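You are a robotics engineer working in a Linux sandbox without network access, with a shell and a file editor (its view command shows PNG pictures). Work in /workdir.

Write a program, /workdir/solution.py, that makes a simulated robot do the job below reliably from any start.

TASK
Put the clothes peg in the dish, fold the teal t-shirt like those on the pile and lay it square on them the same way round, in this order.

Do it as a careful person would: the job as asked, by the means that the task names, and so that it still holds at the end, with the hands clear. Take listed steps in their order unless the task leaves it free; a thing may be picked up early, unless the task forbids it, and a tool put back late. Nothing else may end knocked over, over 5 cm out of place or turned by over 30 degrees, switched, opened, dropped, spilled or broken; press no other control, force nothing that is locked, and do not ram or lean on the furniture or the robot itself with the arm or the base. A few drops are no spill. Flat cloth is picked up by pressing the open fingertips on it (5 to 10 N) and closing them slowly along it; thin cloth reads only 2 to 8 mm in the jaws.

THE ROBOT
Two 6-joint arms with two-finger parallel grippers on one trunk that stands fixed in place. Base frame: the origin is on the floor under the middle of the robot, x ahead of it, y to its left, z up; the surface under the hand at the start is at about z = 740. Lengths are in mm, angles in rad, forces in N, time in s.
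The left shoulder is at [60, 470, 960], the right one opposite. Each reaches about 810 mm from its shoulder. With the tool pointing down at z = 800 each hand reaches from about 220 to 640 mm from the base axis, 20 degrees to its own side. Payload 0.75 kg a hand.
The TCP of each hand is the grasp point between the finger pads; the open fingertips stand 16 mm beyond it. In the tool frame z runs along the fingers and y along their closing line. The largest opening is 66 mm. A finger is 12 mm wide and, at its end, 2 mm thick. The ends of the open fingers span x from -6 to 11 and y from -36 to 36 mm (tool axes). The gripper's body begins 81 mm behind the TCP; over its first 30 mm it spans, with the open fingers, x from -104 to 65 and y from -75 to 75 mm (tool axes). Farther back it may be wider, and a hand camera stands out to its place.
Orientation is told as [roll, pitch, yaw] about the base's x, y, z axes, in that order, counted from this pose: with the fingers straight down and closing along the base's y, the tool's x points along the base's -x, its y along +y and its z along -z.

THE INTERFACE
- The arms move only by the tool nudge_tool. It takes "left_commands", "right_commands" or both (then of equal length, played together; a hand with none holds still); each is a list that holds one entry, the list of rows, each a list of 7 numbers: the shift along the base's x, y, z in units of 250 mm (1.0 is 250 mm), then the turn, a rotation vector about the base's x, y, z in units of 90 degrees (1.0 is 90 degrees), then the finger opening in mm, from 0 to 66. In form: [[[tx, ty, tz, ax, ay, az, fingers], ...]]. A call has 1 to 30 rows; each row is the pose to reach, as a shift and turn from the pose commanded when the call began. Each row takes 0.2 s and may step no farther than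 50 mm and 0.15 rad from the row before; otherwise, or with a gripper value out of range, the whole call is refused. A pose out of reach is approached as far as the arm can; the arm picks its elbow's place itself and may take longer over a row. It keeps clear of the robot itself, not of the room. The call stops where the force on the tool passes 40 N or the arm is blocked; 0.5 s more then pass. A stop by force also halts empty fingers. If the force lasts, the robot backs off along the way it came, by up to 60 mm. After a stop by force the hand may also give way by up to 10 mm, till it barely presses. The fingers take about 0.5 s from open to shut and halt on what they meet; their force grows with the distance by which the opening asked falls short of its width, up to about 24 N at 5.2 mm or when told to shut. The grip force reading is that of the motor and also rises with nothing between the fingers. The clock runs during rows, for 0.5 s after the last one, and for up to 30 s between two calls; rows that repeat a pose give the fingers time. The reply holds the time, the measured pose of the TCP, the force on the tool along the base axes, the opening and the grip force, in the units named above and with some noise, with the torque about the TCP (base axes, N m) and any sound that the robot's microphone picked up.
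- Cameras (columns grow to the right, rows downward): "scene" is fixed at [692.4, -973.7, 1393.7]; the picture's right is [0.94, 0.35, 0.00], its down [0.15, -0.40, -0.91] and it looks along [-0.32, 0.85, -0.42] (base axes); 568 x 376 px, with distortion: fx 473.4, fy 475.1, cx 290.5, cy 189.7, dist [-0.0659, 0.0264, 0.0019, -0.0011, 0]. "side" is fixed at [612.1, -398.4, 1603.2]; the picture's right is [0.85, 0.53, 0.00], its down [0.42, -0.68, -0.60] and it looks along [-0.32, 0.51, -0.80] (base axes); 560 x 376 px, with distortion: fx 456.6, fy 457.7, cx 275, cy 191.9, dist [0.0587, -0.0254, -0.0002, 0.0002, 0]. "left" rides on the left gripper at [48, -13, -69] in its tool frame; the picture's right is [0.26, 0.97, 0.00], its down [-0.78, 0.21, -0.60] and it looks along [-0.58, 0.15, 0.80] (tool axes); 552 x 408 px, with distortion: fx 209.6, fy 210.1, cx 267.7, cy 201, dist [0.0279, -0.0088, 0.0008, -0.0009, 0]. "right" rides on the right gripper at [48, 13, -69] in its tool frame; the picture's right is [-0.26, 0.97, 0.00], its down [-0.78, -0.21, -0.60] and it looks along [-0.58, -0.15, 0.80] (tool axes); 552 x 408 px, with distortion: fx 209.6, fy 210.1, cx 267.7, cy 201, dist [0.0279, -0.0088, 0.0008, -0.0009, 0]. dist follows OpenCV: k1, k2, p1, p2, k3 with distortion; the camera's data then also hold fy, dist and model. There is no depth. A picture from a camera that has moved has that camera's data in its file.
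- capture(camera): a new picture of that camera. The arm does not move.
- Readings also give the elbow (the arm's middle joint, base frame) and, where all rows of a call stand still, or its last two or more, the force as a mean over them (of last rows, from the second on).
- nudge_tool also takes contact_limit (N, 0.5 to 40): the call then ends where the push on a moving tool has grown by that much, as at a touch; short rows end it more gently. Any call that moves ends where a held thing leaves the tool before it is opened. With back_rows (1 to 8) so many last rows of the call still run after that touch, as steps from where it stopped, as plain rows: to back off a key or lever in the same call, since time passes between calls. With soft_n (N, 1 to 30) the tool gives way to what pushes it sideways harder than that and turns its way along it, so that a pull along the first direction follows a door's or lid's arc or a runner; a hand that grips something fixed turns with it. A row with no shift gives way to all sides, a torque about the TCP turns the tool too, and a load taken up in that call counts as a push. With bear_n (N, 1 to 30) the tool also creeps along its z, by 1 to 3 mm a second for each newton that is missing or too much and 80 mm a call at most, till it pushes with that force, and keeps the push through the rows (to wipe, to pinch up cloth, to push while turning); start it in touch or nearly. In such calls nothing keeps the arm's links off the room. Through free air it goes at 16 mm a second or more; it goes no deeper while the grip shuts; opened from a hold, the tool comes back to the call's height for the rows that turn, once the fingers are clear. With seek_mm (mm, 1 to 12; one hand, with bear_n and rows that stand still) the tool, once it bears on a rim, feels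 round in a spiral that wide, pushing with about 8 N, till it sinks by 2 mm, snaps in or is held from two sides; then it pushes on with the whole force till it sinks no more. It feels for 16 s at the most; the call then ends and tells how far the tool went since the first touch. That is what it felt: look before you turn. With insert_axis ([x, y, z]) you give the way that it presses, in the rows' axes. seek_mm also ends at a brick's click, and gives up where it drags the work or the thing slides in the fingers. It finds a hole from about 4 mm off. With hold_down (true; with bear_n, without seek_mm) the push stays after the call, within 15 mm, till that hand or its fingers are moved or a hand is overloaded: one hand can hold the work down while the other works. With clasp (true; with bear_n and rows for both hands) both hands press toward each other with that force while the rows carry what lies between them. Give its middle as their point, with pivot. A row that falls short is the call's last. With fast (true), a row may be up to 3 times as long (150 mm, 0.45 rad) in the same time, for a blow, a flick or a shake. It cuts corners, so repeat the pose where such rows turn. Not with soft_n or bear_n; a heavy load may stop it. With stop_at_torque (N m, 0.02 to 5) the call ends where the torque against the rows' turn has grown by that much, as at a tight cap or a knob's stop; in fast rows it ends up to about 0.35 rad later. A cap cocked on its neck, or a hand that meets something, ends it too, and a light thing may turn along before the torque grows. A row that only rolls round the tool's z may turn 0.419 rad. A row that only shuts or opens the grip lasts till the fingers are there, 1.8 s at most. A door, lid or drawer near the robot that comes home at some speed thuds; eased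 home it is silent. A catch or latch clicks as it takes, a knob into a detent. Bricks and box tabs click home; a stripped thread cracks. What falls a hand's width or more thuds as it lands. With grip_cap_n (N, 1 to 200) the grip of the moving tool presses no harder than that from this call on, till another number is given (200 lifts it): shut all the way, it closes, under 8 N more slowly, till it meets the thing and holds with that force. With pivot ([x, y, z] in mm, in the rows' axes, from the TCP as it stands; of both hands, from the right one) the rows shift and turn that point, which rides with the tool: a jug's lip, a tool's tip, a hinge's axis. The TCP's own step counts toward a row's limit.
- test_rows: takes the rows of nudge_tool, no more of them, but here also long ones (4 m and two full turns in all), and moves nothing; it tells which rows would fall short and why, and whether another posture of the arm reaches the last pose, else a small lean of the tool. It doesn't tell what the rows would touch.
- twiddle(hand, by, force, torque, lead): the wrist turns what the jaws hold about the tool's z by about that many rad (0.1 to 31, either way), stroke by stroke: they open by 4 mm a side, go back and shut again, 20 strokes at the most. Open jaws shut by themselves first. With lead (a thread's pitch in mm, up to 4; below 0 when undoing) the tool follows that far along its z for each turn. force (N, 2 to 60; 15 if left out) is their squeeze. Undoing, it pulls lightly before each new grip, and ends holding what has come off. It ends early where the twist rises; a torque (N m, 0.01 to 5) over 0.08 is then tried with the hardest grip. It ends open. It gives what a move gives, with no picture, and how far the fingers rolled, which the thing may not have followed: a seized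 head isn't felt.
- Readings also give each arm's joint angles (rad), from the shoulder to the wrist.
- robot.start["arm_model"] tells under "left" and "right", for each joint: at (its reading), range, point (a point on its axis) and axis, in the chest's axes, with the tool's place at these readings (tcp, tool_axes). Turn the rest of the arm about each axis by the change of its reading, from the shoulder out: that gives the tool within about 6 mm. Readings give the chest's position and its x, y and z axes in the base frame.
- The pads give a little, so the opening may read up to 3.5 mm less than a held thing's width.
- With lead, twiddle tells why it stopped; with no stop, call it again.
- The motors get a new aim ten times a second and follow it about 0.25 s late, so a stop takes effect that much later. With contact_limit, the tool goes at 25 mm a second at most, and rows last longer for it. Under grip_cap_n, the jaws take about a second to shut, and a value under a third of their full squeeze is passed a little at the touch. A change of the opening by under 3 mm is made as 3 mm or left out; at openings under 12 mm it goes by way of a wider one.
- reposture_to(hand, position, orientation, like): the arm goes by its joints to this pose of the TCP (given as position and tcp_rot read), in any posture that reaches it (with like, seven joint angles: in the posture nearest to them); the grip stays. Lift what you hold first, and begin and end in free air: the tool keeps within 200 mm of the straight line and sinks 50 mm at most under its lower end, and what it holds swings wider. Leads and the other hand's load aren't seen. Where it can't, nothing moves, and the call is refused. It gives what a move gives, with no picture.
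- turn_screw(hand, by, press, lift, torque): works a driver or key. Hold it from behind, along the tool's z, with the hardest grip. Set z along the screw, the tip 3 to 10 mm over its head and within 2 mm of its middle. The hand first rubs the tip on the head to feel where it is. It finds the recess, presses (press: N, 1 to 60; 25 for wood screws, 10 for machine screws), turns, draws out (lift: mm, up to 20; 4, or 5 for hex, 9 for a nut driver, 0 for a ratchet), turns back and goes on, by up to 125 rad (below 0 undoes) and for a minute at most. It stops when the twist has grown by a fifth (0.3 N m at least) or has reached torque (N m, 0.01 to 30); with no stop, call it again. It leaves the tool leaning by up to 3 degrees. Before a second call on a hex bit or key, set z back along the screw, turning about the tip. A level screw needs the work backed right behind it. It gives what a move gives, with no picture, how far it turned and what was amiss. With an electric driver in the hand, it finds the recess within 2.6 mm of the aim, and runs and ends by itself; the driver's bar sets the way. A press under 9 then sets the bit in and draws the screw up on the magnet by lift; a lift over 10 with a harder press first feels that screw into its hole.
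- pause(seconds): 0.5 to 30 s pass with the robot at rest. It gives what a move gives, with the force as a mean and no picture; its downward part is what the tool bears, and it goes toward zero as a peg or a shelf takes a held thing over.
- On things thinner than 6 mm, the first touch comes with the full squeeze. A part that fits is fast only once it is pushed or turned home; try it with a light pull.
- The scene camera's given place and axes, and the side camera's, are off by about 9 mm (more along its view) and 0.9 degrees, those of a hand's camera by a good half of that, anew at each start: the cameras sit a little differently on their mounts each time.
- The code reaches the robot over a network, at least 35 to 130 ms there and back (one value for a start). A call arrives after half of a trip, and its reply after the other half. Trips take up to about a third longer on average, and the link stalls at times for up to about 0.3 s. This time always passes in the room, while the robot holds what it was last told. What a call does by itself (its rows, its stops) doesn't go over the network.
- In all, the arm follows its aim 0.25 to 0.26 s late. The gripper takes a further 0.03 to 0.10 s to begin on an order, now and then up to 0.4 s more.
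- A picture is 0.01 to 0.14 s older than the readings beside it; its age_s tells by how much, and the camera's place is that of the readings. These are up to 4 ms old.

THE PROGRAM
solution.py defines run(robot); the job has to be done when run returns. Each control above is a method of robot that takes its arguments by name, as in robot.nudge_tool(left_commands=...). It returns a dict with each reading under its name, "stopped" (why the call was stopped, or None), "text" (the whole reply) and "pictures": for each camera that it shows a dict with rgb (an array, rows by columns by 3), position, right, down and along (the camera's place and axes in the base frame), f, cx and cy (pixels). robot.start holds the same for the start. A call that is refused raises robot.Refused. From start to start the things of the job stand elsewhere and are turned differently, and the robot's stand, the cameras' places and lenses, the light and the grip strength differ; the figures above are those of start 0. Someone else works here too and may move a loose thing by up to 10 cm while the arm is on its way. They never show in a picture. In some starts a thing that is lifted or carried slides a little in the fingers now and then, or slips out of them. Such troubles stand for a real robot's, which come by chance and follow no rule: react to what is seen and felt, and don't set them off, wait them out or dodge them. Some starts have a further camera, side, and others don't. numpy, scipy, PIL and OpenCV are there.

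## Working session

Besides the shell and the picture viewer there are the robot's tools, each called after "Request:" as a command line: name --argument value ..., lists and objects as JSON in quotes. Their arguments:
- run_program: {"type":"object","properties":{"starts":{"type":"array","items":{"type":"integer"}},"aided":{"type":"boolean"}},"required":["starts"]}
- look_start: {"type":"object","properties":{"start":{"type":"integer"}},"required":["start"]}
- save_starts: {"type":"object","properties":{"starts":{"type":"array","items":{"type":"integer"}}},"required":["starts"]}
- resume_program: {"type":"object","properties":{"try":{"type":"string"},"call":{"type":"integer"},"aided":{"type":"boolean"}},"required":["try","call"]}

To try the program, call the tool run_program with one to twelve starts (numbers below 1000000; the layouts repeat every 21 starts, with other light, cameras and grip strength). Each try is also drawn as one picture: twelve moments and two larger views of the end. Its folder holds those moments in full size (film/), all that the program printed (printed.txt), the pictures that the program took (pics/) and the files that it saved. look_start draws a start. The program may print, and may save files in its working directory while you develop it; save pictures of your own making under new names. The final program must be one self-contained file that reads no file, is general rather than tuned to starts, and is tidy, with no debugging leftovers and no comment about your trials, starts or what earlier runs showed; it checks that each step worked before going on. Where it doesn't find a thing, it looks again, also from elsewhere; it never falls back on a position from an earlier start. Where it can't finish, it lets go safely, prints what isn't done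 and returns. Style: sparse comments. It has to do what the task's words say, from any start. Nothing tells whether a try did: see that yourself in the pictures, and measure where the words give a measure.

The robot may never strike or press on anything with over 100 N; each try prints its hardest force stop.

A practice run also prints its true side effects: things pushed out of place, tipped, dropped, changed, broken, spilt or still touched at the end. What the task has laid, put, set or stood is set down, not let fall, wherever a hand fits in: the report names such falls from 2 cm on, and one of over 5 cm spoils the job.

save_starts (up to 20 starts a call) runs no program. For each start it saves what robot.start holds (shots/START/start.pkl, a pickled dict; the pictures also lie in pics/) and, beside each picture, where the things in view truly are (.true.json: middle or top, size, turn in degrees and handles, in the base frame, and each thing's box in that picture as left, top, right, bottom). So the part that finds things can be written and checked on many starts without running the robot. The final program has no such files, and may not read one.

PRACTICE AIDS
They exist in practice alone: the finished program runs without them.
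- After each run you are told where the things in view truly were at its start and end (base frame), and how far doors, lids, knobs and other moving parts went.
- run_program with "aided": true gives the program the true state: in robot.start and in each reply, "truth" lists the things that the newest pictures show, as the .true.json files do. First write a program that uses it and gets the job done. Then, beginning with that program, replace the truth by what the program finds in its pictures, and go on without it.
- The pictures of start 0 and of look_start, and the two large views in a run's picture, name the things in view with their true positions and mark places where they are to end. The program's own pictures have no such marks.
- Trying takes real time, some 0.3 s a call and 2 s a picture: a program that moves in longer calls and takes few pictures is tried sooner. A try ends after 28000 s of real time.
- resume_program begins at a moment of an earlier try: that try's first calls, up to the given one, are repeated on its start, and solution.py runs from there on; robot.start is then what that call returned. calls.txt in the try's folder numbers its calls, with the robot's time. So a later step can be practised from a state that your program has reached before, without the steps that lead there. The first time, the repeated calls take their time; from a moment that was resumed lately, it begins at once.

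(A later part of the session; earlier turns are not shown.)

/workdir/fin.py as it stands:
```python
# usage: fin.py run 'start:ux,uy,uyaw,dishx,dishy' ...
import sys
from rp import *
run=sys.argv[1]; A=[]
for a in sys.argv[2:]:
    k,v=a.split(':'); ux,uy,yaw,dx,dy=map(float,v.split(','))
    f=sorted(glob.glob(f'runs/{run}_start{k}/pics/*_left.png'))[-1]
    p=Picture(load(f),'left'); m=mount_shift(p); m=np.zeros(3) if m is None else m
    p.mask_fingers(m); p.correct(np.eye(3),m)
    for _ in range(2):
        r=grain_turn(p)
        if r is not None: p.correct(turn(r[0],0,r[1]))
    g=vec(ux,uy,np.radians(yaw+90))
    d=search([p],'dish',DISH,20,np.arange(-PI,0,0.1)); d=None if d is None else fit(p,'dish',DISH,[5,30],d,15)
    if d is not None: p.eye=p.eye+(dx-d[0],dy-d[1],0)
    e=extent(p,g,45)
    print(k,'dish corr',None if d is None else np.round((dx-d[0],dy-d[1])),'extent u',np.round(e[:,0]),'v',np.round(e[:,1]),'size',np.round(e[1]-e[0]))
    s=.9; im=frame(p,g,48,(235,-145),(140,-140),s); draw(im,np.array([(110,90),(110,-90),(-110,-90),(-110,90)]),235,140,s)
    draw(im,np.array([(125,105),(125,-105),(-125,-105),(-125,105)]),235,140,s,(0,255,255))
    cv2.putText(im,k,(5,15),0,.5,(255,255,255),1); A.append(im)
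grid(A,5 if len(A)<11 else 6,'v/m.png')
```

View /workdir/v/m.png

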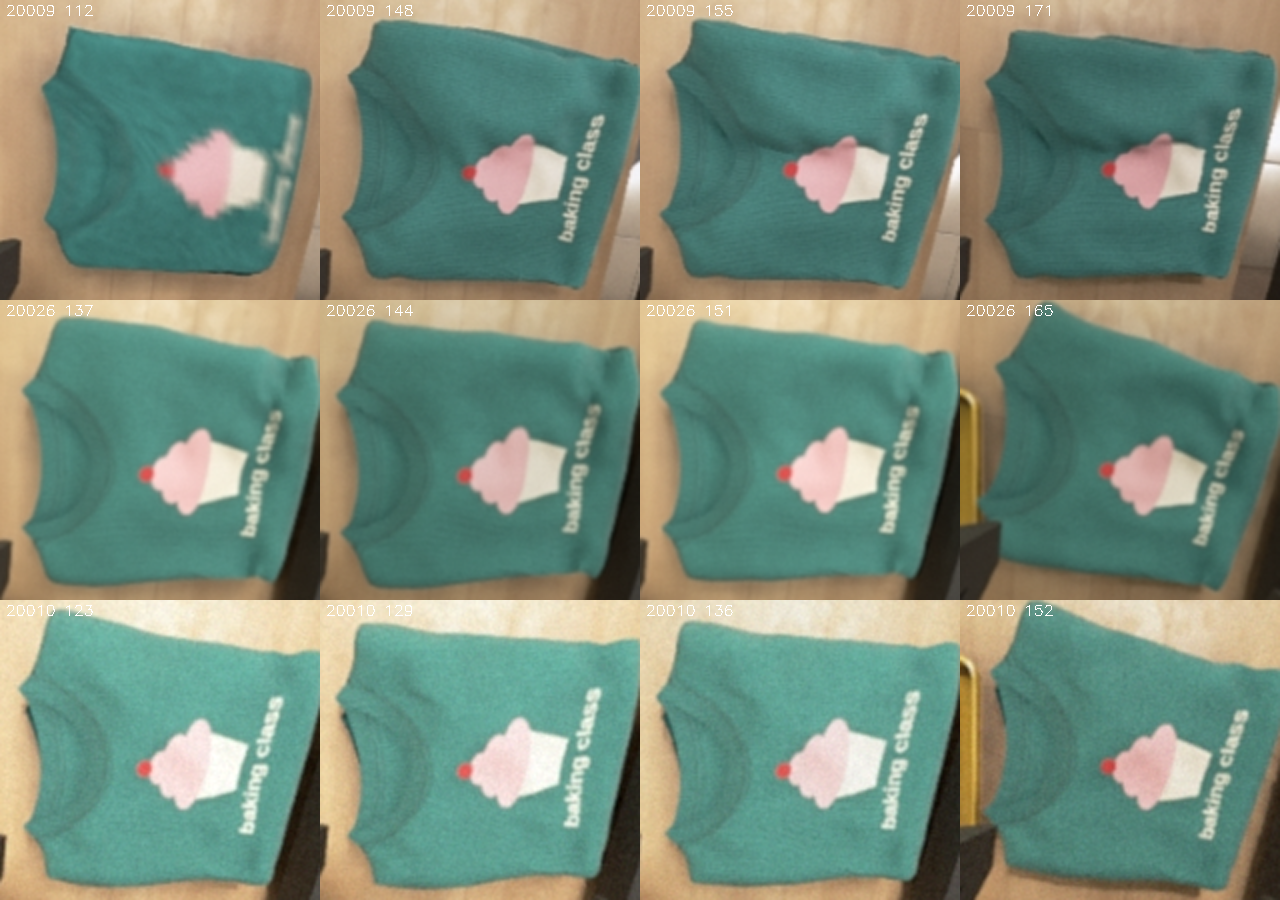

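Request:
run_program --starts '[30009,30011,30013,30015,30018,30019,30023,30024,30025,30028,30021,30026]'

```text
start 30009: the program ran to its end; ended at 228 s after 124 calls; force stops 0; side effects: none; picture: runs/049_start30009/film.png
truly, at the start (base frame, mm): clothes peg middle [393.0, -178.0, 748.0], turned 162.0 degrees; class dish top [545.0, 460.0, 745.0], turned -90.0 degrees; teal t-shirt middle [468.0, 90.0, 742.0], its own corners (two of the hem, then the upper outer ends) [[237.0, 256.0, 742.0], [237.0, -77.0, 742.0], [583.0, -163.0, 743.0], [583.0, 342.0, 743.0]], the middle of its top edge [671.0, 90.0, 742.0], 100% lying open; folded teal t-shirt middle [361.0, 442.0, 771.0], turned -84.0 degrees; folded teal t-shirt middle [361.0, 448.0, 750.0], turned -87.0 degrees; napkin middle [440.0, -330.0, 755.0], its own corners [[436.0, -238.0, 741.0], [396.0, -324.0, 741.0], [434.0, -487.0, 741.0], [569.0, -301.0, 741.0]], 31% lying open; dish middle [545.0, 460.0, 755.0], turned -90.0 degrees; flavour card middle [255.0, -410.0, 773.0], turned -90.0 degrees
truly, at the end (base frame, mm): clothes peg middle [541.0, 464.0, 753.0], turned 90.0 degrees; class dish top [546.0, 460.0, 745.0], turned -89.0 degrees; teal t-shirt middle [325.0, 439.0, 797.0], its own corners (two of the hem, then the upper outer ends) [[409.0, 462.0, 793.0], [416.0, 426.0, 790.0], [390.0, 456.0, 796.0], [379.0, 395.0, 804.0]], the middle of its top edge [440.0, 453.0, 783.0], 27% lying open; flavour card middle [255.0, -410.0, 773.0], turned -90.0 degrees; napkin middle [440.0, -330.0, 755.0], its own corners [[436.0, -238.0, 741.0], [396.0, -324.0, 741.0], [434.0, -487.0, 741.0], [569.0, -301.0, 741.0]], 31% lying open; iced petit four middle [277.0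, -530.0, 764.0], turned -96.0 degrees; folded teal t-shirt middle [347.0, 440.0, 771.0], turned -84.0 degrees; folded teal t-shirt middle [351.0, 438.0, 750.0], turned -85.0 degrees; iced petit four middle [277.0, -607.0, 763.0], turned -92.0 degrees; dish middle [546.0, 460.0, 755.0], turned -89.0 degrees; door lever middle [39.0, 672.0, 1021.0], turned to -0.0 degrees (shut 0.0, open 40.0); sample plate middle [277.0, -645.0, 743.0], turned -90.0 degrees; iced petit four middle [277.0, -684.0, 763.0], turned -86.0 degrees
truly, parts that move: door lever turns from 0 (shut) to 40 (open) degrees: -0 at the start, -0 to -0 on the way, -0 at the end

start 30011: the program ran to its end; ended at 254 s after 135 calls; force stops 0; side effects: none; picture: runs/049_start30011/film.png
truly, at the start (base frame, mm): clothes peg middle [289.0, -187.0, 748.0], turned 62.0 degrees; class dish top [545.0, 560.0, 745.0], turned -90.0 degrees; teal t-shirt middle [468.0, 190.0, 742.0], its own corners (two of the hem, then the upper outer ends) [[237.0, 356.0, 742.0], [237.0, 23.0, 742.0], [583.0, -63.0, 743.0], [583.0, 442.0, 743.0]], the middle of its top edge [671.0, 190.0, 742.0], 100% lying open; folded teal t-shirt middle [354.0, 548.0, 771.0], turned -87.0 degrees; folded teal t-shirt middle [354.0, 553.0, 750.0], turned -90.0 degrees; dish middle [545.0, 560.0, 755.0], turned -90.0 degrees; napkin middle [440.0, -230.0, 755.0], its own corners [[436.0, -138.0, 741.0], [396.0, -224.0, 741.0], [434.0, -387.0, 741.0], [569.0, -201.0, 741.0]], 31% lying open; flavour card middle [255.0, -310.0, 773.0], turned -90.0 degrees
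truly, at the end (base frame, mm): clothes peg middle [542.0, 564.0, 753.0], turned 89.0 degrees; class dish top [543.0, 560.0, 745.0], turned -90.0 degrees; teal t-shirt middle [321.0, 544.0, 796.0], its own corners (two of the hem, then the upper outer ends) [[406.0, 581.0, 788.0], [407.0, 541.0, 787.0], [380.0, 554.0, 790.0], [383.0, 506.0, 807.0]], the middle of its top edge [434.0, 564.0, 783.0], 27% lying open; flavour card middle [255.0, -310.0, 773.0], turned -90.0 degrees; iced petit four middle [277.0, -430.0, 764.0], turned -96.0 degrees; napkin middle [440.0, -230.0, 755.0], its own corners [[436.0, -138.0, 741.0], [396.0, -224.0, 741.0], [434.0, -387.0, 741.0], [569.0, -201.0, 741.0]], 31% lying open; iced petit four middle [277.0, -507.0, 763.0], turned -92.0 degrees; folded teal t-shirt middle [339.0, 544.0, 771.0], turned -83.0 degrees; sample plate middle [277.0, -545.0, 743.0], turned -90.0 degrees; iced petit four middle [277.0, -584.0, 763.0], turned -86.0 degrees; folded teal t-shirt middle [343.0, 545.0, 750.0], turned -84.0 degrees; dish middle [543.0, 560.0, 755.0], turned -90.0 degrees; door lever middle [39.0, 772.0, 1021.0], turned to -0.0 degrees (shut 0.0, open 40.0); iced petit four middle [277.0, -661.0, 763.0], turned -87.0 degrees
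truly, parts that move: door lever turns from 0 (shut) to 40 (open) degrees: -0 at the start, -0 to -0 on the way, -0 at the end

start 30013: the program ran to its end; ended at 239 s after 139 calls; force stops 0; side effects: none; picture: runs/049_start30013/film.png
truly, at the start (base frame, mm): clothes peg middle [334.0, -112.0, 748.0], turned 7.0 degrees; class dish top [545.0, 460.0, 745.0], turned -90.0 degrees; teal t-shirt middle [468.0, 90.0, 742.0], its own corners (two of the hem, then the upper outer ends) [[237.0, 256.0, 742.0], [237.0, -77.0, 742.0], [583.0, -163.0, 743.0], [583.0, 342.0, 743.0]], the middle of its top edge [671.0, 90.0, 742.0], 100% lying open; folded teal t-shirt middle [363.0, 433.0, 771.0], turned -86.0 degrees; dish middle [545.0, 460.0, 755.0], turned -90.0 degrees; folded teal t-shirt middle [364.0, 439.0, 750.0], turned -88.0 degrees; napkin middle [440.0, -330.0, 755.0], its own corners [[436.0, -238.0, 741.0], [396.0, -324.0, 741.0], [434.0, -487.0, 741.0], [569.0, -301.0, 741.0]], 31% lying open; flavour card middle [255.0, -410.0, 773.0], turned -90.0 degrees
truly, at the end (base frame, mm): clothes peg middle [542.0, 457.0, 753.0], turned -90.0 degrees; class dish top [545.0, 460.0, 745.0], turned -90.0 degrees; teal t-shirt middle [350.0, 441.0, 797.0], its own corners (two of the hem, then the upper outer ends) [[428.0, 468.0, 789.0], [431.0, 436.0, 786.0], [405.0, 464.0, 784.0], [404.0, 394.0, 805.0]], the middle of its top edge [466.0, 448.0, 783.0], 27% lying open; flavour card middle [255.0, -410.0, 773.0], turned -90.0 degrees; napkin middle [440.0, -330.0, 755.0], its own corners [[436.0, -238.0, 741.0], [396.0, -324.0, 741.0], [434.0, -487.0, 741.0], [569.0, -301.0, 741.0]], 31% lying open; iced petit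 four middle [277.0, -530.0, 764.0], turned -96.0 degrees; folded teal t-shirt middle [365.0, 434.0, 771.0], turned -87.0 degrees; folded teal t-shirt middle [368.0, 431.0, 750.0], turned -87.0 degrees; iced petit four middle [277.0, -607.0, 763.0], turned -92.0 degrees; dish middle [545.0, 460.0, 755.0], turned -90.0 degrees; sample plate middle [277.0, -645.0, 743.0], turned -90.0 degrees; door lever middle [39.0, 672.0, 1021.0], turned to -0.0 degrees (shut 0.0, open 40.0); iced petit four middle [277.0, -684.0, 763.0], turned -86.0 degrees
truly, parts that move: door lever turns from 0 (shut) to 40 (open) degrees: -0 at the start, -0 to -0 on the way, -0 at the end

start 30015: the program ran to its end; ended at 239 s after 129 calls; force stops 0; side effects: none; picture: runs/049_start30015/film.png
truly, at the start (base frame, mm): clothes peg middle [315.0, -189.0, 748.0], turned -22.0 degrees; class dish top [545.0, 460.0, 745.0], turned -90.0 degrees; teal t-shirt middle [468.0, 90.0, 742.0], its own corners (two of the hem, then the upper outer ends) [[237.0, 257.0, 742.0], [237.0, -76.0, 742.0], [583.0, -162.0, 743.0], [583.0, 342.0, 743.0]], the middle of its top edge [671.0, 90.0, 742.0], 100% lying open; folded teal t-shirt middle [360.0, 428.0, 771.0], turned -90.0 degrees; folded teal t-shirt middle [358.0, 430.0, 750.0], turned -93.0 degrees; dish middle [545.0, 460.0, 755.0], turned -90.0 degrees
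truly, at the end (base frame, mm): clothes peg middle [538.0, 457.0, 753.0], turned -89.0 degrees; class dish top [543.0, 460.0, 745.0], turned -89.0 degrees; teal t-shirt middle [343.0, 429.0, 796.0], its own corners (two of the hem, then the upper outer ends) [[429.0, 461.0, 790.0], [436.0, 380.0, 790.0], [397.0, 432.0, 786.0], [409.0, 384.0, 807.0]], the middle of its top edge [459.0, 432.0, 783.0], 27% lying open; flavour card middle [255.0, -410.0, 773.0], turned -90.0 degrees; napkin middle [440.0, -330.0, 755.0], its own corners [[436.0, -238.0, 741.0], [396.0, -324.0, 741.0], [435.0, -487.0, 741.0], [569.0, -301.0, 741.0]], 31% lying open; iced petit four middle [277.0, -530.0, 764.0], turned -96.0 degrees; folded teal t-shirt middle [357.0, 428.0, 771.0], turned -88.0 degrees; folded teal t-shirt middle [359.0, 424.0, 750.0], turned -88.0 degrees; iced petit four middle [277.0, -607.0, 763.0], turned -92.0 degrees; dish middle [543.0, 460.0, 755.0], turned -89.0 degrees; sample plate middle [277.0, -645.0, 743.0], turned -90.0 degrees; door lever middle [39.0, 672.0, 1021.0], turned to -0.0 degrees (shut 0.0, open 40.0); iced petit four middle [277.0, -684.0, 763.0], turned -86.0 degrees
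truly, parts that move: door lever turns from 0 (shut) to 40 (open) degrees: -0 at the start, -0 to -0 on the way, -0 at the end

start 30018: the program ran to its end; ended at 256 s after 127 calls; force stops 0; side effects: none; picture: runs/049_start30018/film.png
truly, at the start (base frame, mm): clothes peg middle [328.0, -193.0, 748.0], turned 7.0 degrees; class dish top [545.0, 460.0, 745.0], turned -90.0 degrees; teal t-shirt middle [468.0, 90.0, 742.0], its own corners (two of the hem, then the upper outer ends) [[237.0, 256.0, 742.0], [237.0, -77.0, 742.0], [583.0, -163.0, 743.0], [583.0, 342.0, 743.0]], the middle of its top edge [671.0, 90.0, 742.0], 100% lying open; folded teal t-shirt middle [350.0, 447.0, 771.0], turned -88.0 degrees; folded teal t-shirt middle [348.0, 450.0, 750.0], turned -91.0 degrees; dish middle [545.0, 460.0, 755.0], turned -90.0 degrees
truly, at the end (base frame, mm): clothes peg middle [540.0, 458.0, 753.0], turned -90.0 degrees; class dish top [544.0, 460.0, 745.0], turned -89.0 degrees; teal t-shirt middle [318.0, 445.0, 796.0], its own corners (two of the hem, then the upper outer ends) [[408.0, 471.0, 790.0], [414.0, 394.0, 789.0], [371.0, 449.0, 797.0], [384.0, 404.0, 806.0]], the middle of its top edge [432.0, 440.0, 783.0], 26% lying open; flavour card middle [255.0, -410.0, 773.0], turned -90.0 degrees; napkin middle [440.0, -330.0, 755.0], its own corners [[436.0, -238.0, 741.0], [396.0, -324.0, 741.0], [434.0, -487.0, 741.0], [569.0, -301.0, 741.0]], 31% lying open; iced petit four middle [277.0, -530.0, 764.0], turned -96.0 degrees; folded teal t-shirt middle [339.0, 451.0, 771.0], turned -86.0 degrees; folded teal t-shirt middle [343.0, 449.0, 750.0], turned -87.0 degrees; iced petit four middle [277.0,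 -607.0, 763.0], turned -92.0 degrees; dish middle [544.0, 460.0, 755.0], turned -89.0 degrees; door lever middle [39.0, 672.0, 1021.0], turned to -0.0 degrees (shut 0.0, open 40.0); sample plate middle [277.0, -645.0, 743.0], turned -90.0 degrees; iced petit four middle [277.0, -684.0, 763.0], turned -86.0 degrees
truly, parts that move: door lever turns from 0 (shut) to 40 (open) degrees: -0 at the start, -0 to -0 on the way, -0 at the end

start 30019: the program ran to its end; ended at 250 s after 132 calls; force stops 0; side effects: none; picture: runs/049_start30019/film.png
truly, at the start (base frame, mm): clothes peg middle [293.0, -223.0, 748.0], turned -11.0 degrees; class dish top [545.0, 460.0, 745.0], turned -90.0 degrees; teal t-shirt middle [468.0, 90.0, 742.0], its own corners (two of the hem, then the upper outer ends) [[237.0, 256.0, 742.0], [237.0, -77.0, 742.0], [583.0, -163.0, 743.0], [583.0, 342.0, 743.0]], the middle of its top edge [671.0, 90.0, 742.0], 100% lying open; folded teal t-shirt middle [348.0, 486.0, 771.0], turned -89.0 degrees; napkin middle [440.0, -330.0, 755.0], its own corners [[436.0, -238.0, 741.0], [396.0, -324.0, 741.0], [434.0, -487.0, 741.0], [569.0, -301.0, 741.0]], 31% lying open; folded teal t-shirt middle [346.0, 490.0, 750.0], turned -91.0 degrees; dish middle [545.0, 460.0, 755.0], turned -90.0 degrees; flavour card middle [255.0, -410.0, 773.0], turned -90.0 degrees
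truly, at the end (base frame, mm): clothes peg middle [540.0, 451.0, 753.0], turned -89.0 degrees; class dish top [544.0, 460.0, 745.0], turned -89.0 degrees; teal t-shirt middle [347.0, 497.0, 797.0], its own corners (two of the hem, then the upper outer ends) [[433.0, 520.0, 787.0], [434.0, 488.0, 786.0], [383.0, 530.0, 790.0], [423.0, 456.0, 802.0]], the middle of its top edge [462.0, 501.0, 783.0], 26% lying open; flavour card middle [255.0, -410.0, 773.0], turned -90.0 degrees; napkin middle [440.0, -330.0, 755.0], its own corners [[436.0, -238.0, 741.0], [396.0, -324.0, 741.0], [434.0, -487.0, 741.0], [569.0, -301.0, 741.0]], 31% lying open; iced petit four middle [277.0, -530.0, 764.0], turned -96.0 degrees; folded teal t-shirt middle [357.0, 485.0, 771.0], turned -92.0 degrees; folded teal t-shirt middle [357.0, 479.0, 750.0], turned -92.0 degrees; iced petit four middle [277.0, -607.0, 763.0], turned -92.0 degrees; door lever middle [39.0, 672.0, 1021.0], turned to -0.0 degrees (shut 0.0, open 40.0); dish middle [544.0, 460.0, 755.0], turned -89.0 degrees; sample plate middle [277.0, -645.0, 743.0], turned -90.0 degrees; iced petit four middle [277.0, -684.0, 763.0], turned -86.0 degrees
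truly, parts that move: door lever turns from 0 (shut) to 40 (open) degrees: -0 at the start, -0 to -0 on the way, -0 at the end

start 30023: the program ran to its end; ended at 244 s after 139 calls; force stops 0; side effects: none; picture: runs/049_start30023/film.png
truly, at the start (base frame, mm): clothes peg middle [283.0, -108.0, 748.0], turned 17.0 degrees; class dish top [545.0, 460.0, 745.0], turned -90.0 degrees; teal t-shirt middle [468.0, 90.0, 742.0], its own corners (two of the hem, then the upper outer ends) [[237.0, 256.0, 742.0], [237.0, -77.0, 742.0], [583.0, -163.0, 743.0], [583.0, 342.0, 743.0]], the middle of its top edge [671.0, 90.0, 742.0], 100% lying open; folded teal t-shirt middle [354.0, 476.0, 771.0], turned -91.0 degrees; folded teal t-shirt middle [352.0, 478.0, 750.0], turned -94.0 degrees; dish middle [545.0, 460.0, 755.0], turned -90.0 degrees; napkin middle [440.0, -330.0, 755.0], its own corners [[436.0, -238.0, 741.0], [396.0, -324.0, 741.0], [434.0, -487.0, 741.0], [569.0, -301.0, 741.0]], 31% lying open
truly, at the end (base frame, mm): clothes peg middle [554.0, 465.0, 753.0], turned -90.0 degrees; class dish top [551.0, 460.0, 745.0], turned -91.0 degrees; teal t-shirt middle [342.0, 481.0, 795.0], its own corners (two of the hem, then the upper outer ends) [[421.0, 518.0, 787.0], [425.0, 424.0, 786.0], [402.0, 487.0, 786.0], [400.0, 425.0, 804.0]], the middle of its top edge [463.0, 463.0, 783.0], 28% lying open; flavour card middle [255.0, -410.0, 773.0], turned -90.0 degrees; napkin middle [440.0, -330.0, 755.0], its own corners [[436.0, -238.0, 741.0], [396.0, -324.0, 741.0], [434.0, -487.0, 741.0], [569.0, -301.0, 741.0]], 31% lying open; iced petit four middle [277.0, -530.0, 764.0], turned -96.0 degrees; folded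 teal t-shirt middle [357.0, 479.0, 771.0], turned -94.0 degrees; folded teal t-shirt middle [356.0, 470.0, 750.0], turned -94.0 degrees; iced petit four middle [277.0, -607.0, 763.0], turned -92.0 degrees; dish middle [551.0, 460.0, 755.0], turned -91.0 degrees; door lever middle [39.0, 672.0, 1021.0], turned to -0.0 degrees (shut 0.0, open 40.0); sample plate middle [277.0, -645.0, 743.0], turned -90.0 degrees; iced petit four middle [277.0, -684.0, 763.0], turned -86.0 degrees
truly, parts that move: door lever turns from 0 (shut) to 40 (open) degrees: -0 at the start, -0 to -0 on the way, -0 at the end

start 30024: the program ran to its end; ended at 254 s after 133 calls; force stops 0; side effects: none; picture: runs/049_start30024/film.png
truly, at the start (base frame, mm): clothes peg middle [277.0, -178.0, 748.0], turned 3.0 degrees; class dish top [545.0, 560.0, 745.0], turned -90.0 degrees; teal t-shirt middle [468.0, 190.0, 742.0], its own corners (two of the hem, then the upper outer ends) [[237.0, 356.0, 742.0], [237.0, 23.0, 742.0], [583.0, -63.0, 743.0], [583.0, 442.0, 743.0]], the middle of its top edge [671.0, 190.0, 742.0], 100% lying open; folded teal t-shirt middle [354.0, 557.0, 771.0], turned -89.0 degrees; folded teal t-shirt middle [353.0, 560.0, 750.0], turned -92.0 degrees; dish middle [545.0, 560.0, 755.0], turned -90.0 degrees; napkin middle [440.0, -230.0, 755.0], its own corners [[436.0, -138.0, 741.0], [396.0, -224.0, 741.0], [434.0, -387.0, 741.0], [569.0, -201.0, 741.0]], 31% lying open; flavour card middle [255.0, -310.0, 773.0], turned -90.0 degrees
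truly, at the end (base frame, mm): clothes peg middle [545.0, 555.0, 753.0], turned -90.0 degrees; class dish top [547.0, 560.0, 745.0], turned -90.0 degrees; teal t-shirt middle [330.0, 565.0, 796.0], its own corners (two of the hem, then the upper outer ends) [[429.0, 588.0, 789.0], [435.0, 538.0, 786.0], [362.0, 622.0, 792.0], [379.0, 517.0, 796.0]], the middle of its top edge [441.0, 573.0, 785.0], 26% lying open; flavour card middle [255.0, -310.0, 773.0], turned -90.0 degrees; iced petit four middle [277.0, -430.0, 764.0], turned -96.0 degrees; napkin middle [440.0, -230.0, 755.0], its own corners [[436.0, -138.0, 741.0], [396.0, -224.0, 741.0], [434.0, -387.0, 741.0], [569.0, -201.0, 741.0]], 31% lying open; iced petit four middle [277.0, -507.0, 763.0], turned -92.0 degrees; folded teal t-shirt middle [349.0, 564.0, 771.0], turned -88.0 degrees; sample plate middle [277.0, -545.0, 743.0], turned -90.0 degrees; iced petit four middle [277.0, -584.0, 763.0], turned -86.0 degrees; folded teal t-shirt middle [356.0, 560.0, 750.0], turned -89.0 degrees; dish middle [547.0, 560.0, 755.0], turned -90.0 degrees; door lever middle [39.0, 772.0, 1021.0], turned to -0.0 degrees (shut 0.0, open 40.0); iced petit four middle [277.0, -661.0, 763.0], turned -87.0 degrees
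truly, parts that move: door lever turns from 0 (shut) to 40 (open) degrees: -0 at the start, -0 to -0 on the way, -0 at the end

start 30025: the program ran to its end; ended at 215 s after 111 calls; force stops 0; side effects: none; picture: runs/049_start30025/film.png
truly, at the start (base frame, mm): clothes peg middle [314.0, -108.0, 748.0], turned 164.0 degrees; class dish top [545.0, 460.0, 745.0], turned -90.0 degrees; teal t-shirt middle [468.0, 90.0, 742.0], its own corners (two of the hem, then the upper outer ends) [[237.0, 256.0, 742.0], [237.0, -77.0, 742.0], [583.0, -163.0, 743.0], [583.0, 342.0, 743.0]], the middle of its top edge [671.0, 90.0, 742.0], 100% lying open; folded teal t-shirt middle [351.0, 454.0, 771.0], turned -91.0 degrees; folded teal t-shirt middle [349.0, 456.0, 750.0], turned -93.0 degrees; dish middle [545.0, 460.0, 755.0], turned -90.0 degrees; napkin middle [440.0, -330.0, 755.0], its own corners [[436.0, -238.0, 741.0], [396.0, -324.0, 741.0], [434.0, -487.0, 741.0], [569.0, -301.0, 741.0]], 31% lying open
truly, at the end (base frame, mm): clothes peg middle [543.0, 464.0, 753.0], turned 89.0 degrees; class dish top [546.0, 460.0, 745.0], turned -89.0 degrees; teal t-shirt middle [342.0, 461.0, 797.0], its own corners (two of the hem, then the upper outer ends) [[433.0, 479.0, 794.0], [436.0, 392.0, 791.0], [396.0, 469.0, 791.0], [392.0, 414.0, 804.0]], the middle of its top edge [451.0, 455.0, 783.0], 26% lying open; flavour card middle [255.0, -410.0, 773.0], turned -90.0 degrees; napkin middle [440.0, -330.0, 755.0], its own corners [[436.0, -238.0, 741.0], [396.0, -324.0, 741.0], [434.0, -487.0, 741.0], [569.0, -301.0, 741.0]], 31% lying open; iced petit four middle [277.0, -530.0, 764.0], turned -96.0 degrees; folded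 teal t-shirt middle [357.0, 454.0, 771.0], turned -93.0 degrees; folded teal t-shirt middle [356.0, 448.0, 750.0], turned -93.0 degrees; iced petit four middle [277.0, -607.0, 763.0], turned -92.0 degrees; dish middle [546.0, 460.0, 755.0], turned -89.0 degrees; door lever middle [39.0, 672.0, 1021.0], turned to -0.0 degrees (shut 0.0, open 40.0); sample plate middle [277.0, -645.0, 743.0], turned -90.0 degrees; iced petit four middle [277.0, -684.0, 763.0], turned -86.0 degrees
truly, parts that move: door lever turns from 0 (shut) to 40 (open) degrees: -0 at the start, -0 to -0 on the way, -0 at the end

start 30028: the program ran to its end; ended at 246 s after 128 calls; force stops 0; side effects: none; picture: runs/049_start30028/film.png
truly, at the start (base frame, mm): clothes peg middle [297.0, -236.0, 748.0], turned -107.0 degrees; class dish top [545.0, 460.0, 745.0], turned -90.0 degrees; teal t-shirt middle [468.0, 90.0, 742.0], its own corners (two of the hem, then the upper outer ends) [[237.0, 257.0, 742.0], [237.0, -76.0, 742.0], [583.0, -162.0, 743.0], [583.0, 342.0, 743.0]], the middle of its top edge [671.0, 90.0, 742.0], 100% lying open; folded teal t-shirt middle [361.0, 459.0, 771.0], turned -90.0 degrees; folded teal t-shirt middle [360.0, 462.0, 750.0], turned -92.0 degrees; dish middle [545.0, 460.0, 755.0], turned -90.0 degrees; napkin middle [440.0, -330.0, 755.0], its own corners [[436.0, -238.0, 741.0], [396.0, -324.0, 741.0], [435.0, -487.0, 741.0], [569.0, -301.0, 741.0]], 31% lying open; flavour card middle [255.0, -410.0, 773.0], turned -90.0 degrees
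truly, at the end (base frame, mm): clothes peg middle [549.0, 457.0, 753.0], turned -93.0 degrees; class dish top [548.0, 460.0, 745.0], turned -91.0 degrees; teal t-shirt middle [351.0, 473.0, 797.0], its own corners (two of the hem, then the upper outer ends) [[435.0, 517.0, 797.0], [440.0, 433.0, 787.0], [395.0, 483.0, 790.0], [415.0, 439.0, 805.0]], the middle of its top edge [465.0, 457.0, 783.0], 28% lying open; flavour card middle [255.0, -410.0, 773.0], turned -90.0 degrees; napkin middle [440.0, -330.0, 755.0], its own corners [[436.0, -238.0, 741.0], [396.0, -324.0, 741.0], [435.0, -487.0, 741.0], [569.0, -301.0, 741.0]], 31% lying open; iced petit four middle [277.0, -530.0, 764.0], turned -96.0 degrees; folded teal t-shirt middle [372.0, 466.0, 771.0], turned -93.0 degrees; folded teal t-shirt middle [371.0, 460.0, 750.0], turned -93.0 degrees; iced petit four middle [277.0, -607.0, 763.0], turned -92.0 degrees; dish middle [548.0, 460.0, 755.0], turned -91.0 degrees; door lever middle [39.0, 672.0, 1021.0], turned to -0.0 degrees (shut 0.0, open 40.0); sample plate middle [277.0, -645.0, 743.0], turned -90.0 degrees; iced petit four middle [277.0, -684.0, 763.0], turned -86.0 degrees
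truly, parts that move: door lever turns from 0 (shut) to 40 (open) degrees: -0 at the start, -0 to -0 on the way, -0 at the end

start 30021: the program ran to its end; ended at 231 s after 130 calls; force stops 0; side effects: none; picture: runs/049_start30021/film.png
truly, at the start (base frame, mm): clothes peg middle [272.0, -132.0, 748.0], turned -128.0 degrees; class dish top [495.0, 460.0, 745.0], turned -90.0 degrees; teal t-shirt middle [418.0, 90.0, 742.0], its own corners (two of the hem, then the upper outer ends) [[187.0, 257.0, 742.0], [187.0, -76.0, 742.0], [533.0, -162.0, 743.0], [533.0, 342.0, 743.0]], the middle of its top edge [621.0, 90.0, 742.0], 100% lying open; folded teal t-shirt middle [309.0, 425.0, 771.0], turned -89.0 degrees; folded teal t-shirt middle [307.0, 428.0, 750.0], turned -91.0 degrees; napkin middle [390.0, -330.0, 755.0], its own corners [[386.0, -238.0, 741.0], [346.0, -324.0, 741.0], [385.0, -487.0, 741.0], [519.0, -301.0, 741.0]], 31% lying open; dish middle [495.0, 460.0, 755.0], turned -90.0 degrees; flavour card middle [205.0, -410.0, 773.0], turned -90.0 degrees
truly, at the end (base frame, mm): clothes peg middle [489.0, 454.0, 753.0], turned -88.0 degrees; class dish top [492.0, 460.0, 745.0], turned -88.0 degrees; teal t-shirt middle [308.0, 424.0, 797.0], its own corners (two of the hem, then the upper outer ends) [[413.0, 445.0, 789.0], [396.0, 393.0, 791.0], [363.0, 442.0, 793.0], [347.0, 366.0, 806.0]], the middle of its top edge [420.0, 434.0, 791.0], 26% lying open; napkin middle [390.0, -330.0, 755.0], its own corners [[386.0, -238.0, 741.0], [346.0, -324.0, 741.0], [385.0, -487.0, 741.0], [519.0, -301.0, 741.0]], 31% lying open; flavour card middle [205.0, -410.0, 773.0], turned -90.0 degrees; iced petit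 four middle [227.0, -530.0, 764.0], turned -96.0 degrees; folded teal t-shirt middle [324.0, 431.0, 771.0], turned -93.0 degrees; folded teal t-shirt middle [323.0, 424.0, 750.0], turned -92.0 degrees; dish middle [492.0, 460.0, 755.0], turned -88.0 degrees; iced petit four middle [227.0, -607.0, 763.0], turned -92.0 degrees; sample plate middle [227.0, -645.0, 743.0], turned -90.0 degrees; door lever middle [-11.0, 672.0, 1021.0], turned to -0.0 degrees (shut 0.0, open 40.0); iced petit four middle [227.0, -684.0, 763.0], turned -86.0 degrees
truly, parts that move: door lever turns from 0 (shut) to 40 (open) degrees: -0 at the start, -0 to -0 on the way, -0 at the end

start 30026: the program ran to its end; ended at 262 s after 137 calls; force stops 0; side effects: none; picture: runs/049_start30026/film.png
truly, at the start (base frame, mm): clothes peg middle [385.0, -154.0, 748.0], turned -93.0 degrees; class dish top [545.0, 460.0, 745.0], turned -90.0 degrees; teal t-shirt middle [468.0, 90.0, 742.0], its own corners (two of the hem, then the upper outer ends) [[237.0, 256.0, 742.0], [237.0, -77.0, 742.0], [583.0, -163.0, 743.0], [583.0, 342.0, 743.0]], the middle of its top edge [671.0, 90.0, 742.0], 100% lying open; folded teal t-shirt middle [351.0, 416.0, 771.0], turned -89.0 degrees; folded teal t-shirt middle [349.0, 420.0, 750.0], turned -92.0 degrees; napkin middle [440.0, -330.0, 755.0], its own corners [[436.0, -238.0, 741.0], [396.0, -324.0, 741.0], [434.0, -487.0, 741.0], [569.0, -301.0, 741.0]], 31% lying open; dish middle [545.0, 460.0, 755.0], turned -90.0 degrees; flavour card middle [255.0, -410.0, 773.0], turned -90.0 degrees
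truly, at the end (base frame, mm): clothes peg middle [546.0, 451.0, 753.0], turned -90.0 degrees; class dish top [550.0, 459.0, 745.0], turned -90.0 degrees; teal t-shirt middle [331.0, 413.0, 795.0], its own corners (two of the hem, then the upper outer ends) [[423.0, 466.0, 787.0], [409.0, 357.0, 786.0], [380.0, 394.0, 786.0], [402.0, 384.0, 797.0]], the middle of its top edge [452.0, 424.0, 783.0], 29% lying open; flavour card middle [255.0, -410.0, 773.0], turned -90.0 degrees; napkin middle [440.0, -330.0, 755.0], its own corners [[436.0, -238.0, 741.0], [396.0, -324.0, 741.0], [434.0, -487.0, 741.0], [569.0, -301.0, 741.0]], 31% lying open; iced petit four middle [277.0, -530.0, 764.0], turned -96.0 degrees; folded teal t-shirt middle [346.0, 413.0, 771.0], turned -88.0 degrees; folded teal t-shirt middle [351.0, 409.0, 750.0], turned -89.0 degrees; iced petit four middle [277.0, -607.0, 763.0], turned -92.0 degrees; dish middle [550.0, 459.0, 755.0], turned -90.0 degrees; sample plate middle [277.0, -645.0, 743.0], turned -90.0 degrees; door lever middle [39.0, 672.0, 1021.0], turned to -0.0 degrees (shut 0.0, open 40.0); iced petit four middle [277.0, -684.0, 763.0], turned -86.0 degrees
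truly, parts that move: door lever turns from 0 (shut) to 40 (open) degrees: -0 at the start, -0 to -0 on the way, -0 at the end
```

```bash
cd /workdir && cmp solution.py final_v48.py && echo same; cat runs/049_*/printed.txt; python3 fin2.py $(ls runs | grep -E '^049') | cut -c1-175; python3 fin.py 049 30009:347,440,-84,546,460 30011:339,544,-83,543,560 30013:365,434,-87,545,460 30015:357,428,-88,543,460 30018:339,451,-86,544,460 30019:357,485,-92,544,460 30023:357,479,-94,551,460 30024:349,564,-88,547,560 30025:357,454,-93,546,460 30028:372,466,-93,548,460 30021:324,431,-93,492,460 30026:346,413,-88,550,459
```

```text
same
009 strip L nan  92  91  90 nan R  84  86  88  87  89 |first L  96  92  90  88 R  84  88  92  96 |n 2 last L  94  90  90  90 R  86  90  94 100 u -130.0 106.0
011 strip L nan  96  90  91 nan R  77  80  82  81  83 |first L  96  92  98  96 R  78  80  84  84 |n 2 last L  92  92  94  92 R  80  84  90  94 u -136.0 102.0
013 strip L nan  90  90  90 nan R  81  86  88  87  90 |first L  92  90  94  92 R  84  84  92 102 |n 3 last L  94  92  94  92 R  84  88  92 102 u -116.0 110.0
015 strip L  93  89  88  86 nan R  83  84  86  85  86 |first L  88  86  88  94 R  78  84  90  94 |n 2 last L  84  86  90  96 R  82  84  88  90 u -122.0 108.0
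018 strip L nan  94  92  92 nan R  83  83  83  80  81 |first L  98 100 102 104 R  78  80  82  82 |n 2 last L  90  90  96 100 R  80  80  82  82 u -124.0 108.0
019 strip L  96  88  81  80 nan R  88  88  88  83  82 |first L  92  88  90  90 R  80  86  90  94 |n 2 last L  82  86  88  84 R  88  94 100 102 u -130.0 98.0
021 strip L  84  86  86  87 nan R  94  96  94  94  97 |first L  92  90  92  92 R  86  88  96  96 |n 2 last L  80  82  86  88 R  84  88  98  98 u -122.0 106.0
023 strip L  91  88  88  88 nan R  85  84  84  81  80 |first L  94  98 102 106 R  74  78  80  80 |n 2 last L  90  88  94  94 R  80  82  86  90 u -122.0 114.0
024 strip L  92  88  85  88 nan R  91  85  83  79  79 |first L  88  88  90  88 R  76  84  92  98 |n 2 last L  82  86  86  86 R  80  88  94 102 u -118.0 110.0
025 strip L  92  89  89  90 nan R  83  85  85  85  86 |first L  94  92  94  92 R  78  82  86  90 |n 2 last L  92  94  96  92 R  82  86  90  92 u -110.0 114.0
026 strip L nan  89  86  86  90 R  86  88  89  88  91 |first L  92  94  94  96 R  90 100 106  90 |n 3 last L  94  92  94  94 R  88  98 104  94 u -132.0 114.0
028 strip L  88  86  87  90 nan R  87  85  84  82  81 |first L  96  96 100 104 R  68  78  84  88 |n 2 last L  96  96 104 102 R  72  78  82  84 u -110.0 114.0
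[[91. 90. 88. 88. 90.]
 [85. 86. 86. 84. 85.]]
[[4. 3. 3. 3. 0.]
 [4. 4. 3. 4. 5.]]
[[[93. 92. 94. 95.]
  [80. 84. 90. 91.]]

 [[89. 90. 93. 92.]
  [82. 87. 92. 94.]]]
[[[3. 4. 5. 6.]
  [6. 6. 7. 6.]]

 [[5. 4. 5. 5.]
  [4. 5. 7. 7.]]]
30009 dish corr [ 2. 26.] extent u [-140.  110.] v [-92. 108.] size [250. 200.]
30011 dish corr [-4. 29.] extent u [-138.  110.] v [-92. 104.] size [248. 196.]
30013 dish corr [ 7. -3.] extent u [-124.  112.] v [-94. 104.] size [236. 198.]
30015 dish corr [-6. -0.] extent u [-128.  116.] v [-90. 100.] size [244. 190.]
30018 dish corr [-5. 23.] extent u [-140.  108.] v [-90.  98.] size [248. 188.]
30019 dish corr [-2. -1.] extent u [-128.  120.] v [-106.   96.] size [248. 202.]
30023 dish corr [-0.  7.] extent u [-126.  122.] v [-92.  98.] size [248. 190.]
30024 dish corr [-33.  12.] extent u [-132.  102.] v [-94. 100.] size [234. 194.]
30025 dish corr [0. 2.] extent u [-126.  108.] v [-86. 102.] size [234. 188.]
30028 dish corr [ -9. -12.] extent u [-130.  106.] v [-92. 102.] size [236. 194.]
30021 dish corr [-16.  -2.] extent u [-130.  102.] v [-100.   94.] size [232. 194.]
30026 dish corr [15. 13.] extent u [-136.  122.] v [-96. 110.] size [258. 206.]
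```

View /workdir/v/m.png

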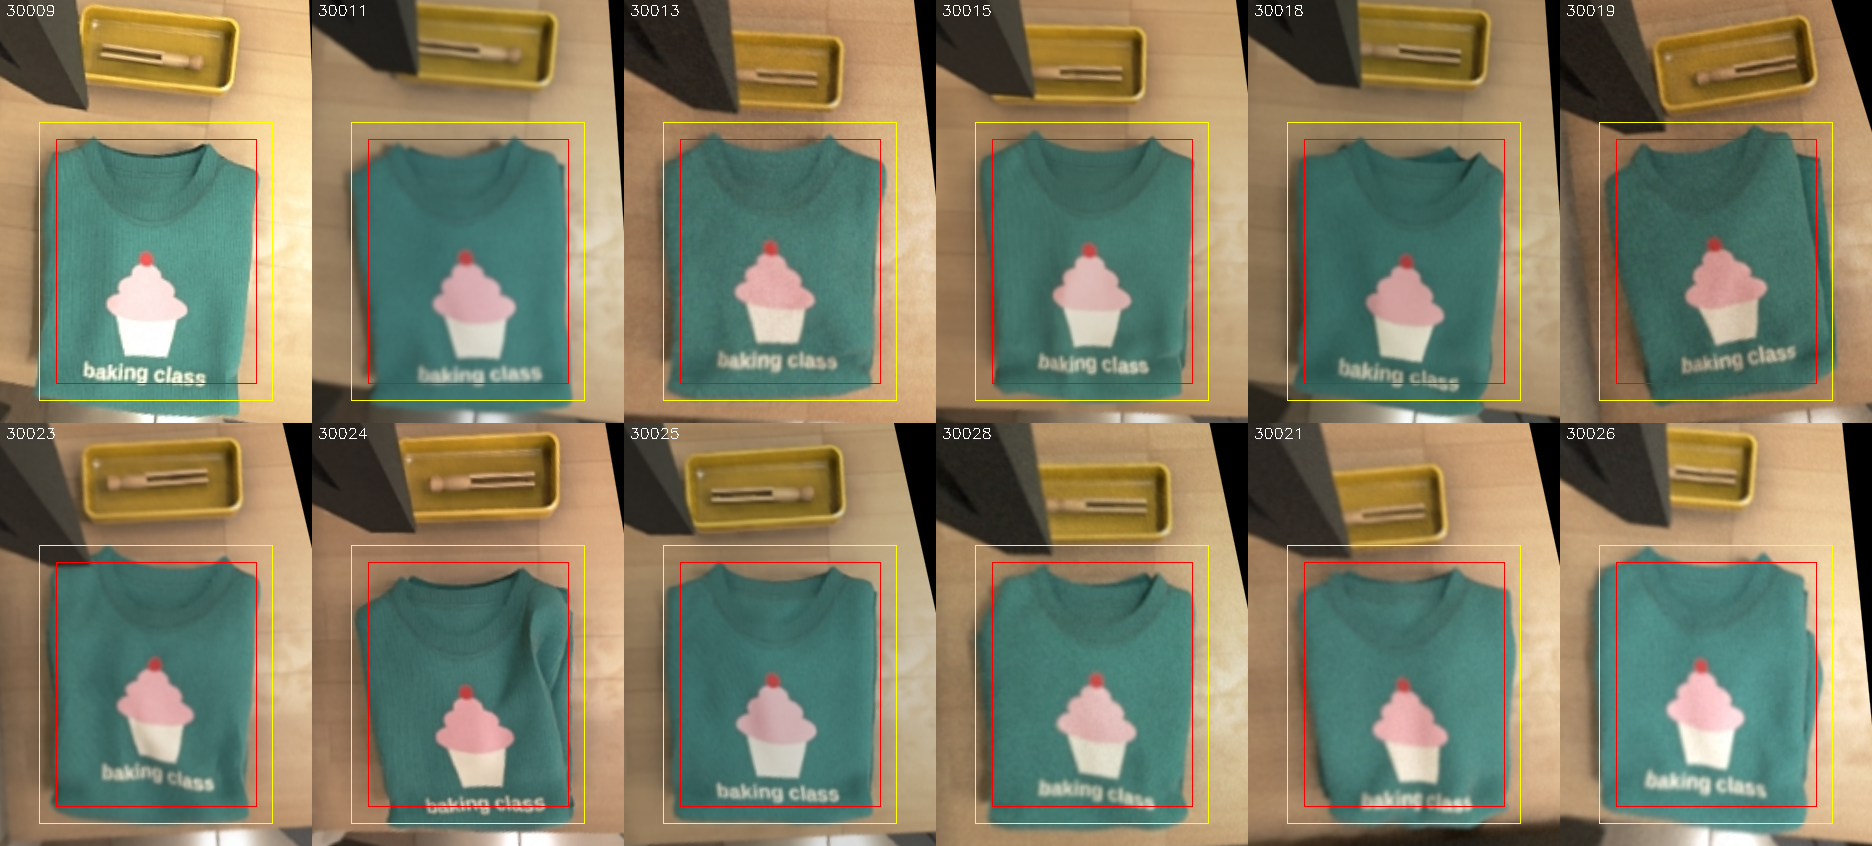

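```bash
cd /workdir && cat fin.py; ls runs | grep -E '^049'; ls runs/049_*30026*/ ; python3 lint.py; wc -l solution.py
```

```text
# usage: fin.py run 'start:ux,uy,uyaw,dishx,dishy' ...
import sys
from rp import *
run=sys.argv[1]; A=[]
for a in sys.argv[2:]:
    k,v=a.split(':'); ux,uy,yaw,dx,dy=map(float,v.split(','))
    f=sorted(glob.glob(f'runs/{run}_start{k}/pics/*_left.png'))[-1]
    p=Picture(load(f),'left'); m=mount_shift(p); m=np.zeros(3) if m is None else m
    p.mask_fingers(m); p.correct(np.eye(3),m)
    for _ in range(2):
        r=grain_turn(p)
        if r is not None: p.correct(turn(r[0],0,r[1]))
    g=vec(ux,uy,np.radians(yaw+90))
    d=search([p],'dish',DISH,20,np.arange(-PI,0,0.1)); d=None if d is None else fit(p,'dish',DISH,[5,30],d,15)
    if d is not None: p.eye=p.eye+(dx-d[0],dy-d[1],0)
    e=extent(p,g,45)
    print(k,'dish corr',None if d is None else np.round((dx-d[0],dy-d[1])),'extent u',np.round(e[:,0]),'v',np.round(e[:,1]),'size',np.round(e[1]-e[0]))
    s=.9; im=frame(p,g,48,(235,-145),(140,-140),s); draw(im,np.array([(110,90),(110,-90),(-110,-90),(-110,90)]),235,140,s)
    draw(im,np.array([(125,105),(125,-105),(-125,-105),(-125,105)]),235,140,s,(0,255,255))
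    cv2.putText(im,k,(5,15),0,.5,(255,255,255),1); A.append(im)
grid(A,5 if len(A)<11 else 6,'v/m.png')
049_start30009
049_start30011
049_start30013
049_start30015
049_start30018
049_start30019
049_start30021
049_start30023
049_start30024
049_start30025
049_start30026
049_start30028
calls.txt
film
film.png
pics
printed.txt
solution.py
unused top run
undefined set()
long []
['print(f"Not done: {what} ({trouble}).")']
1298 solution.py
```

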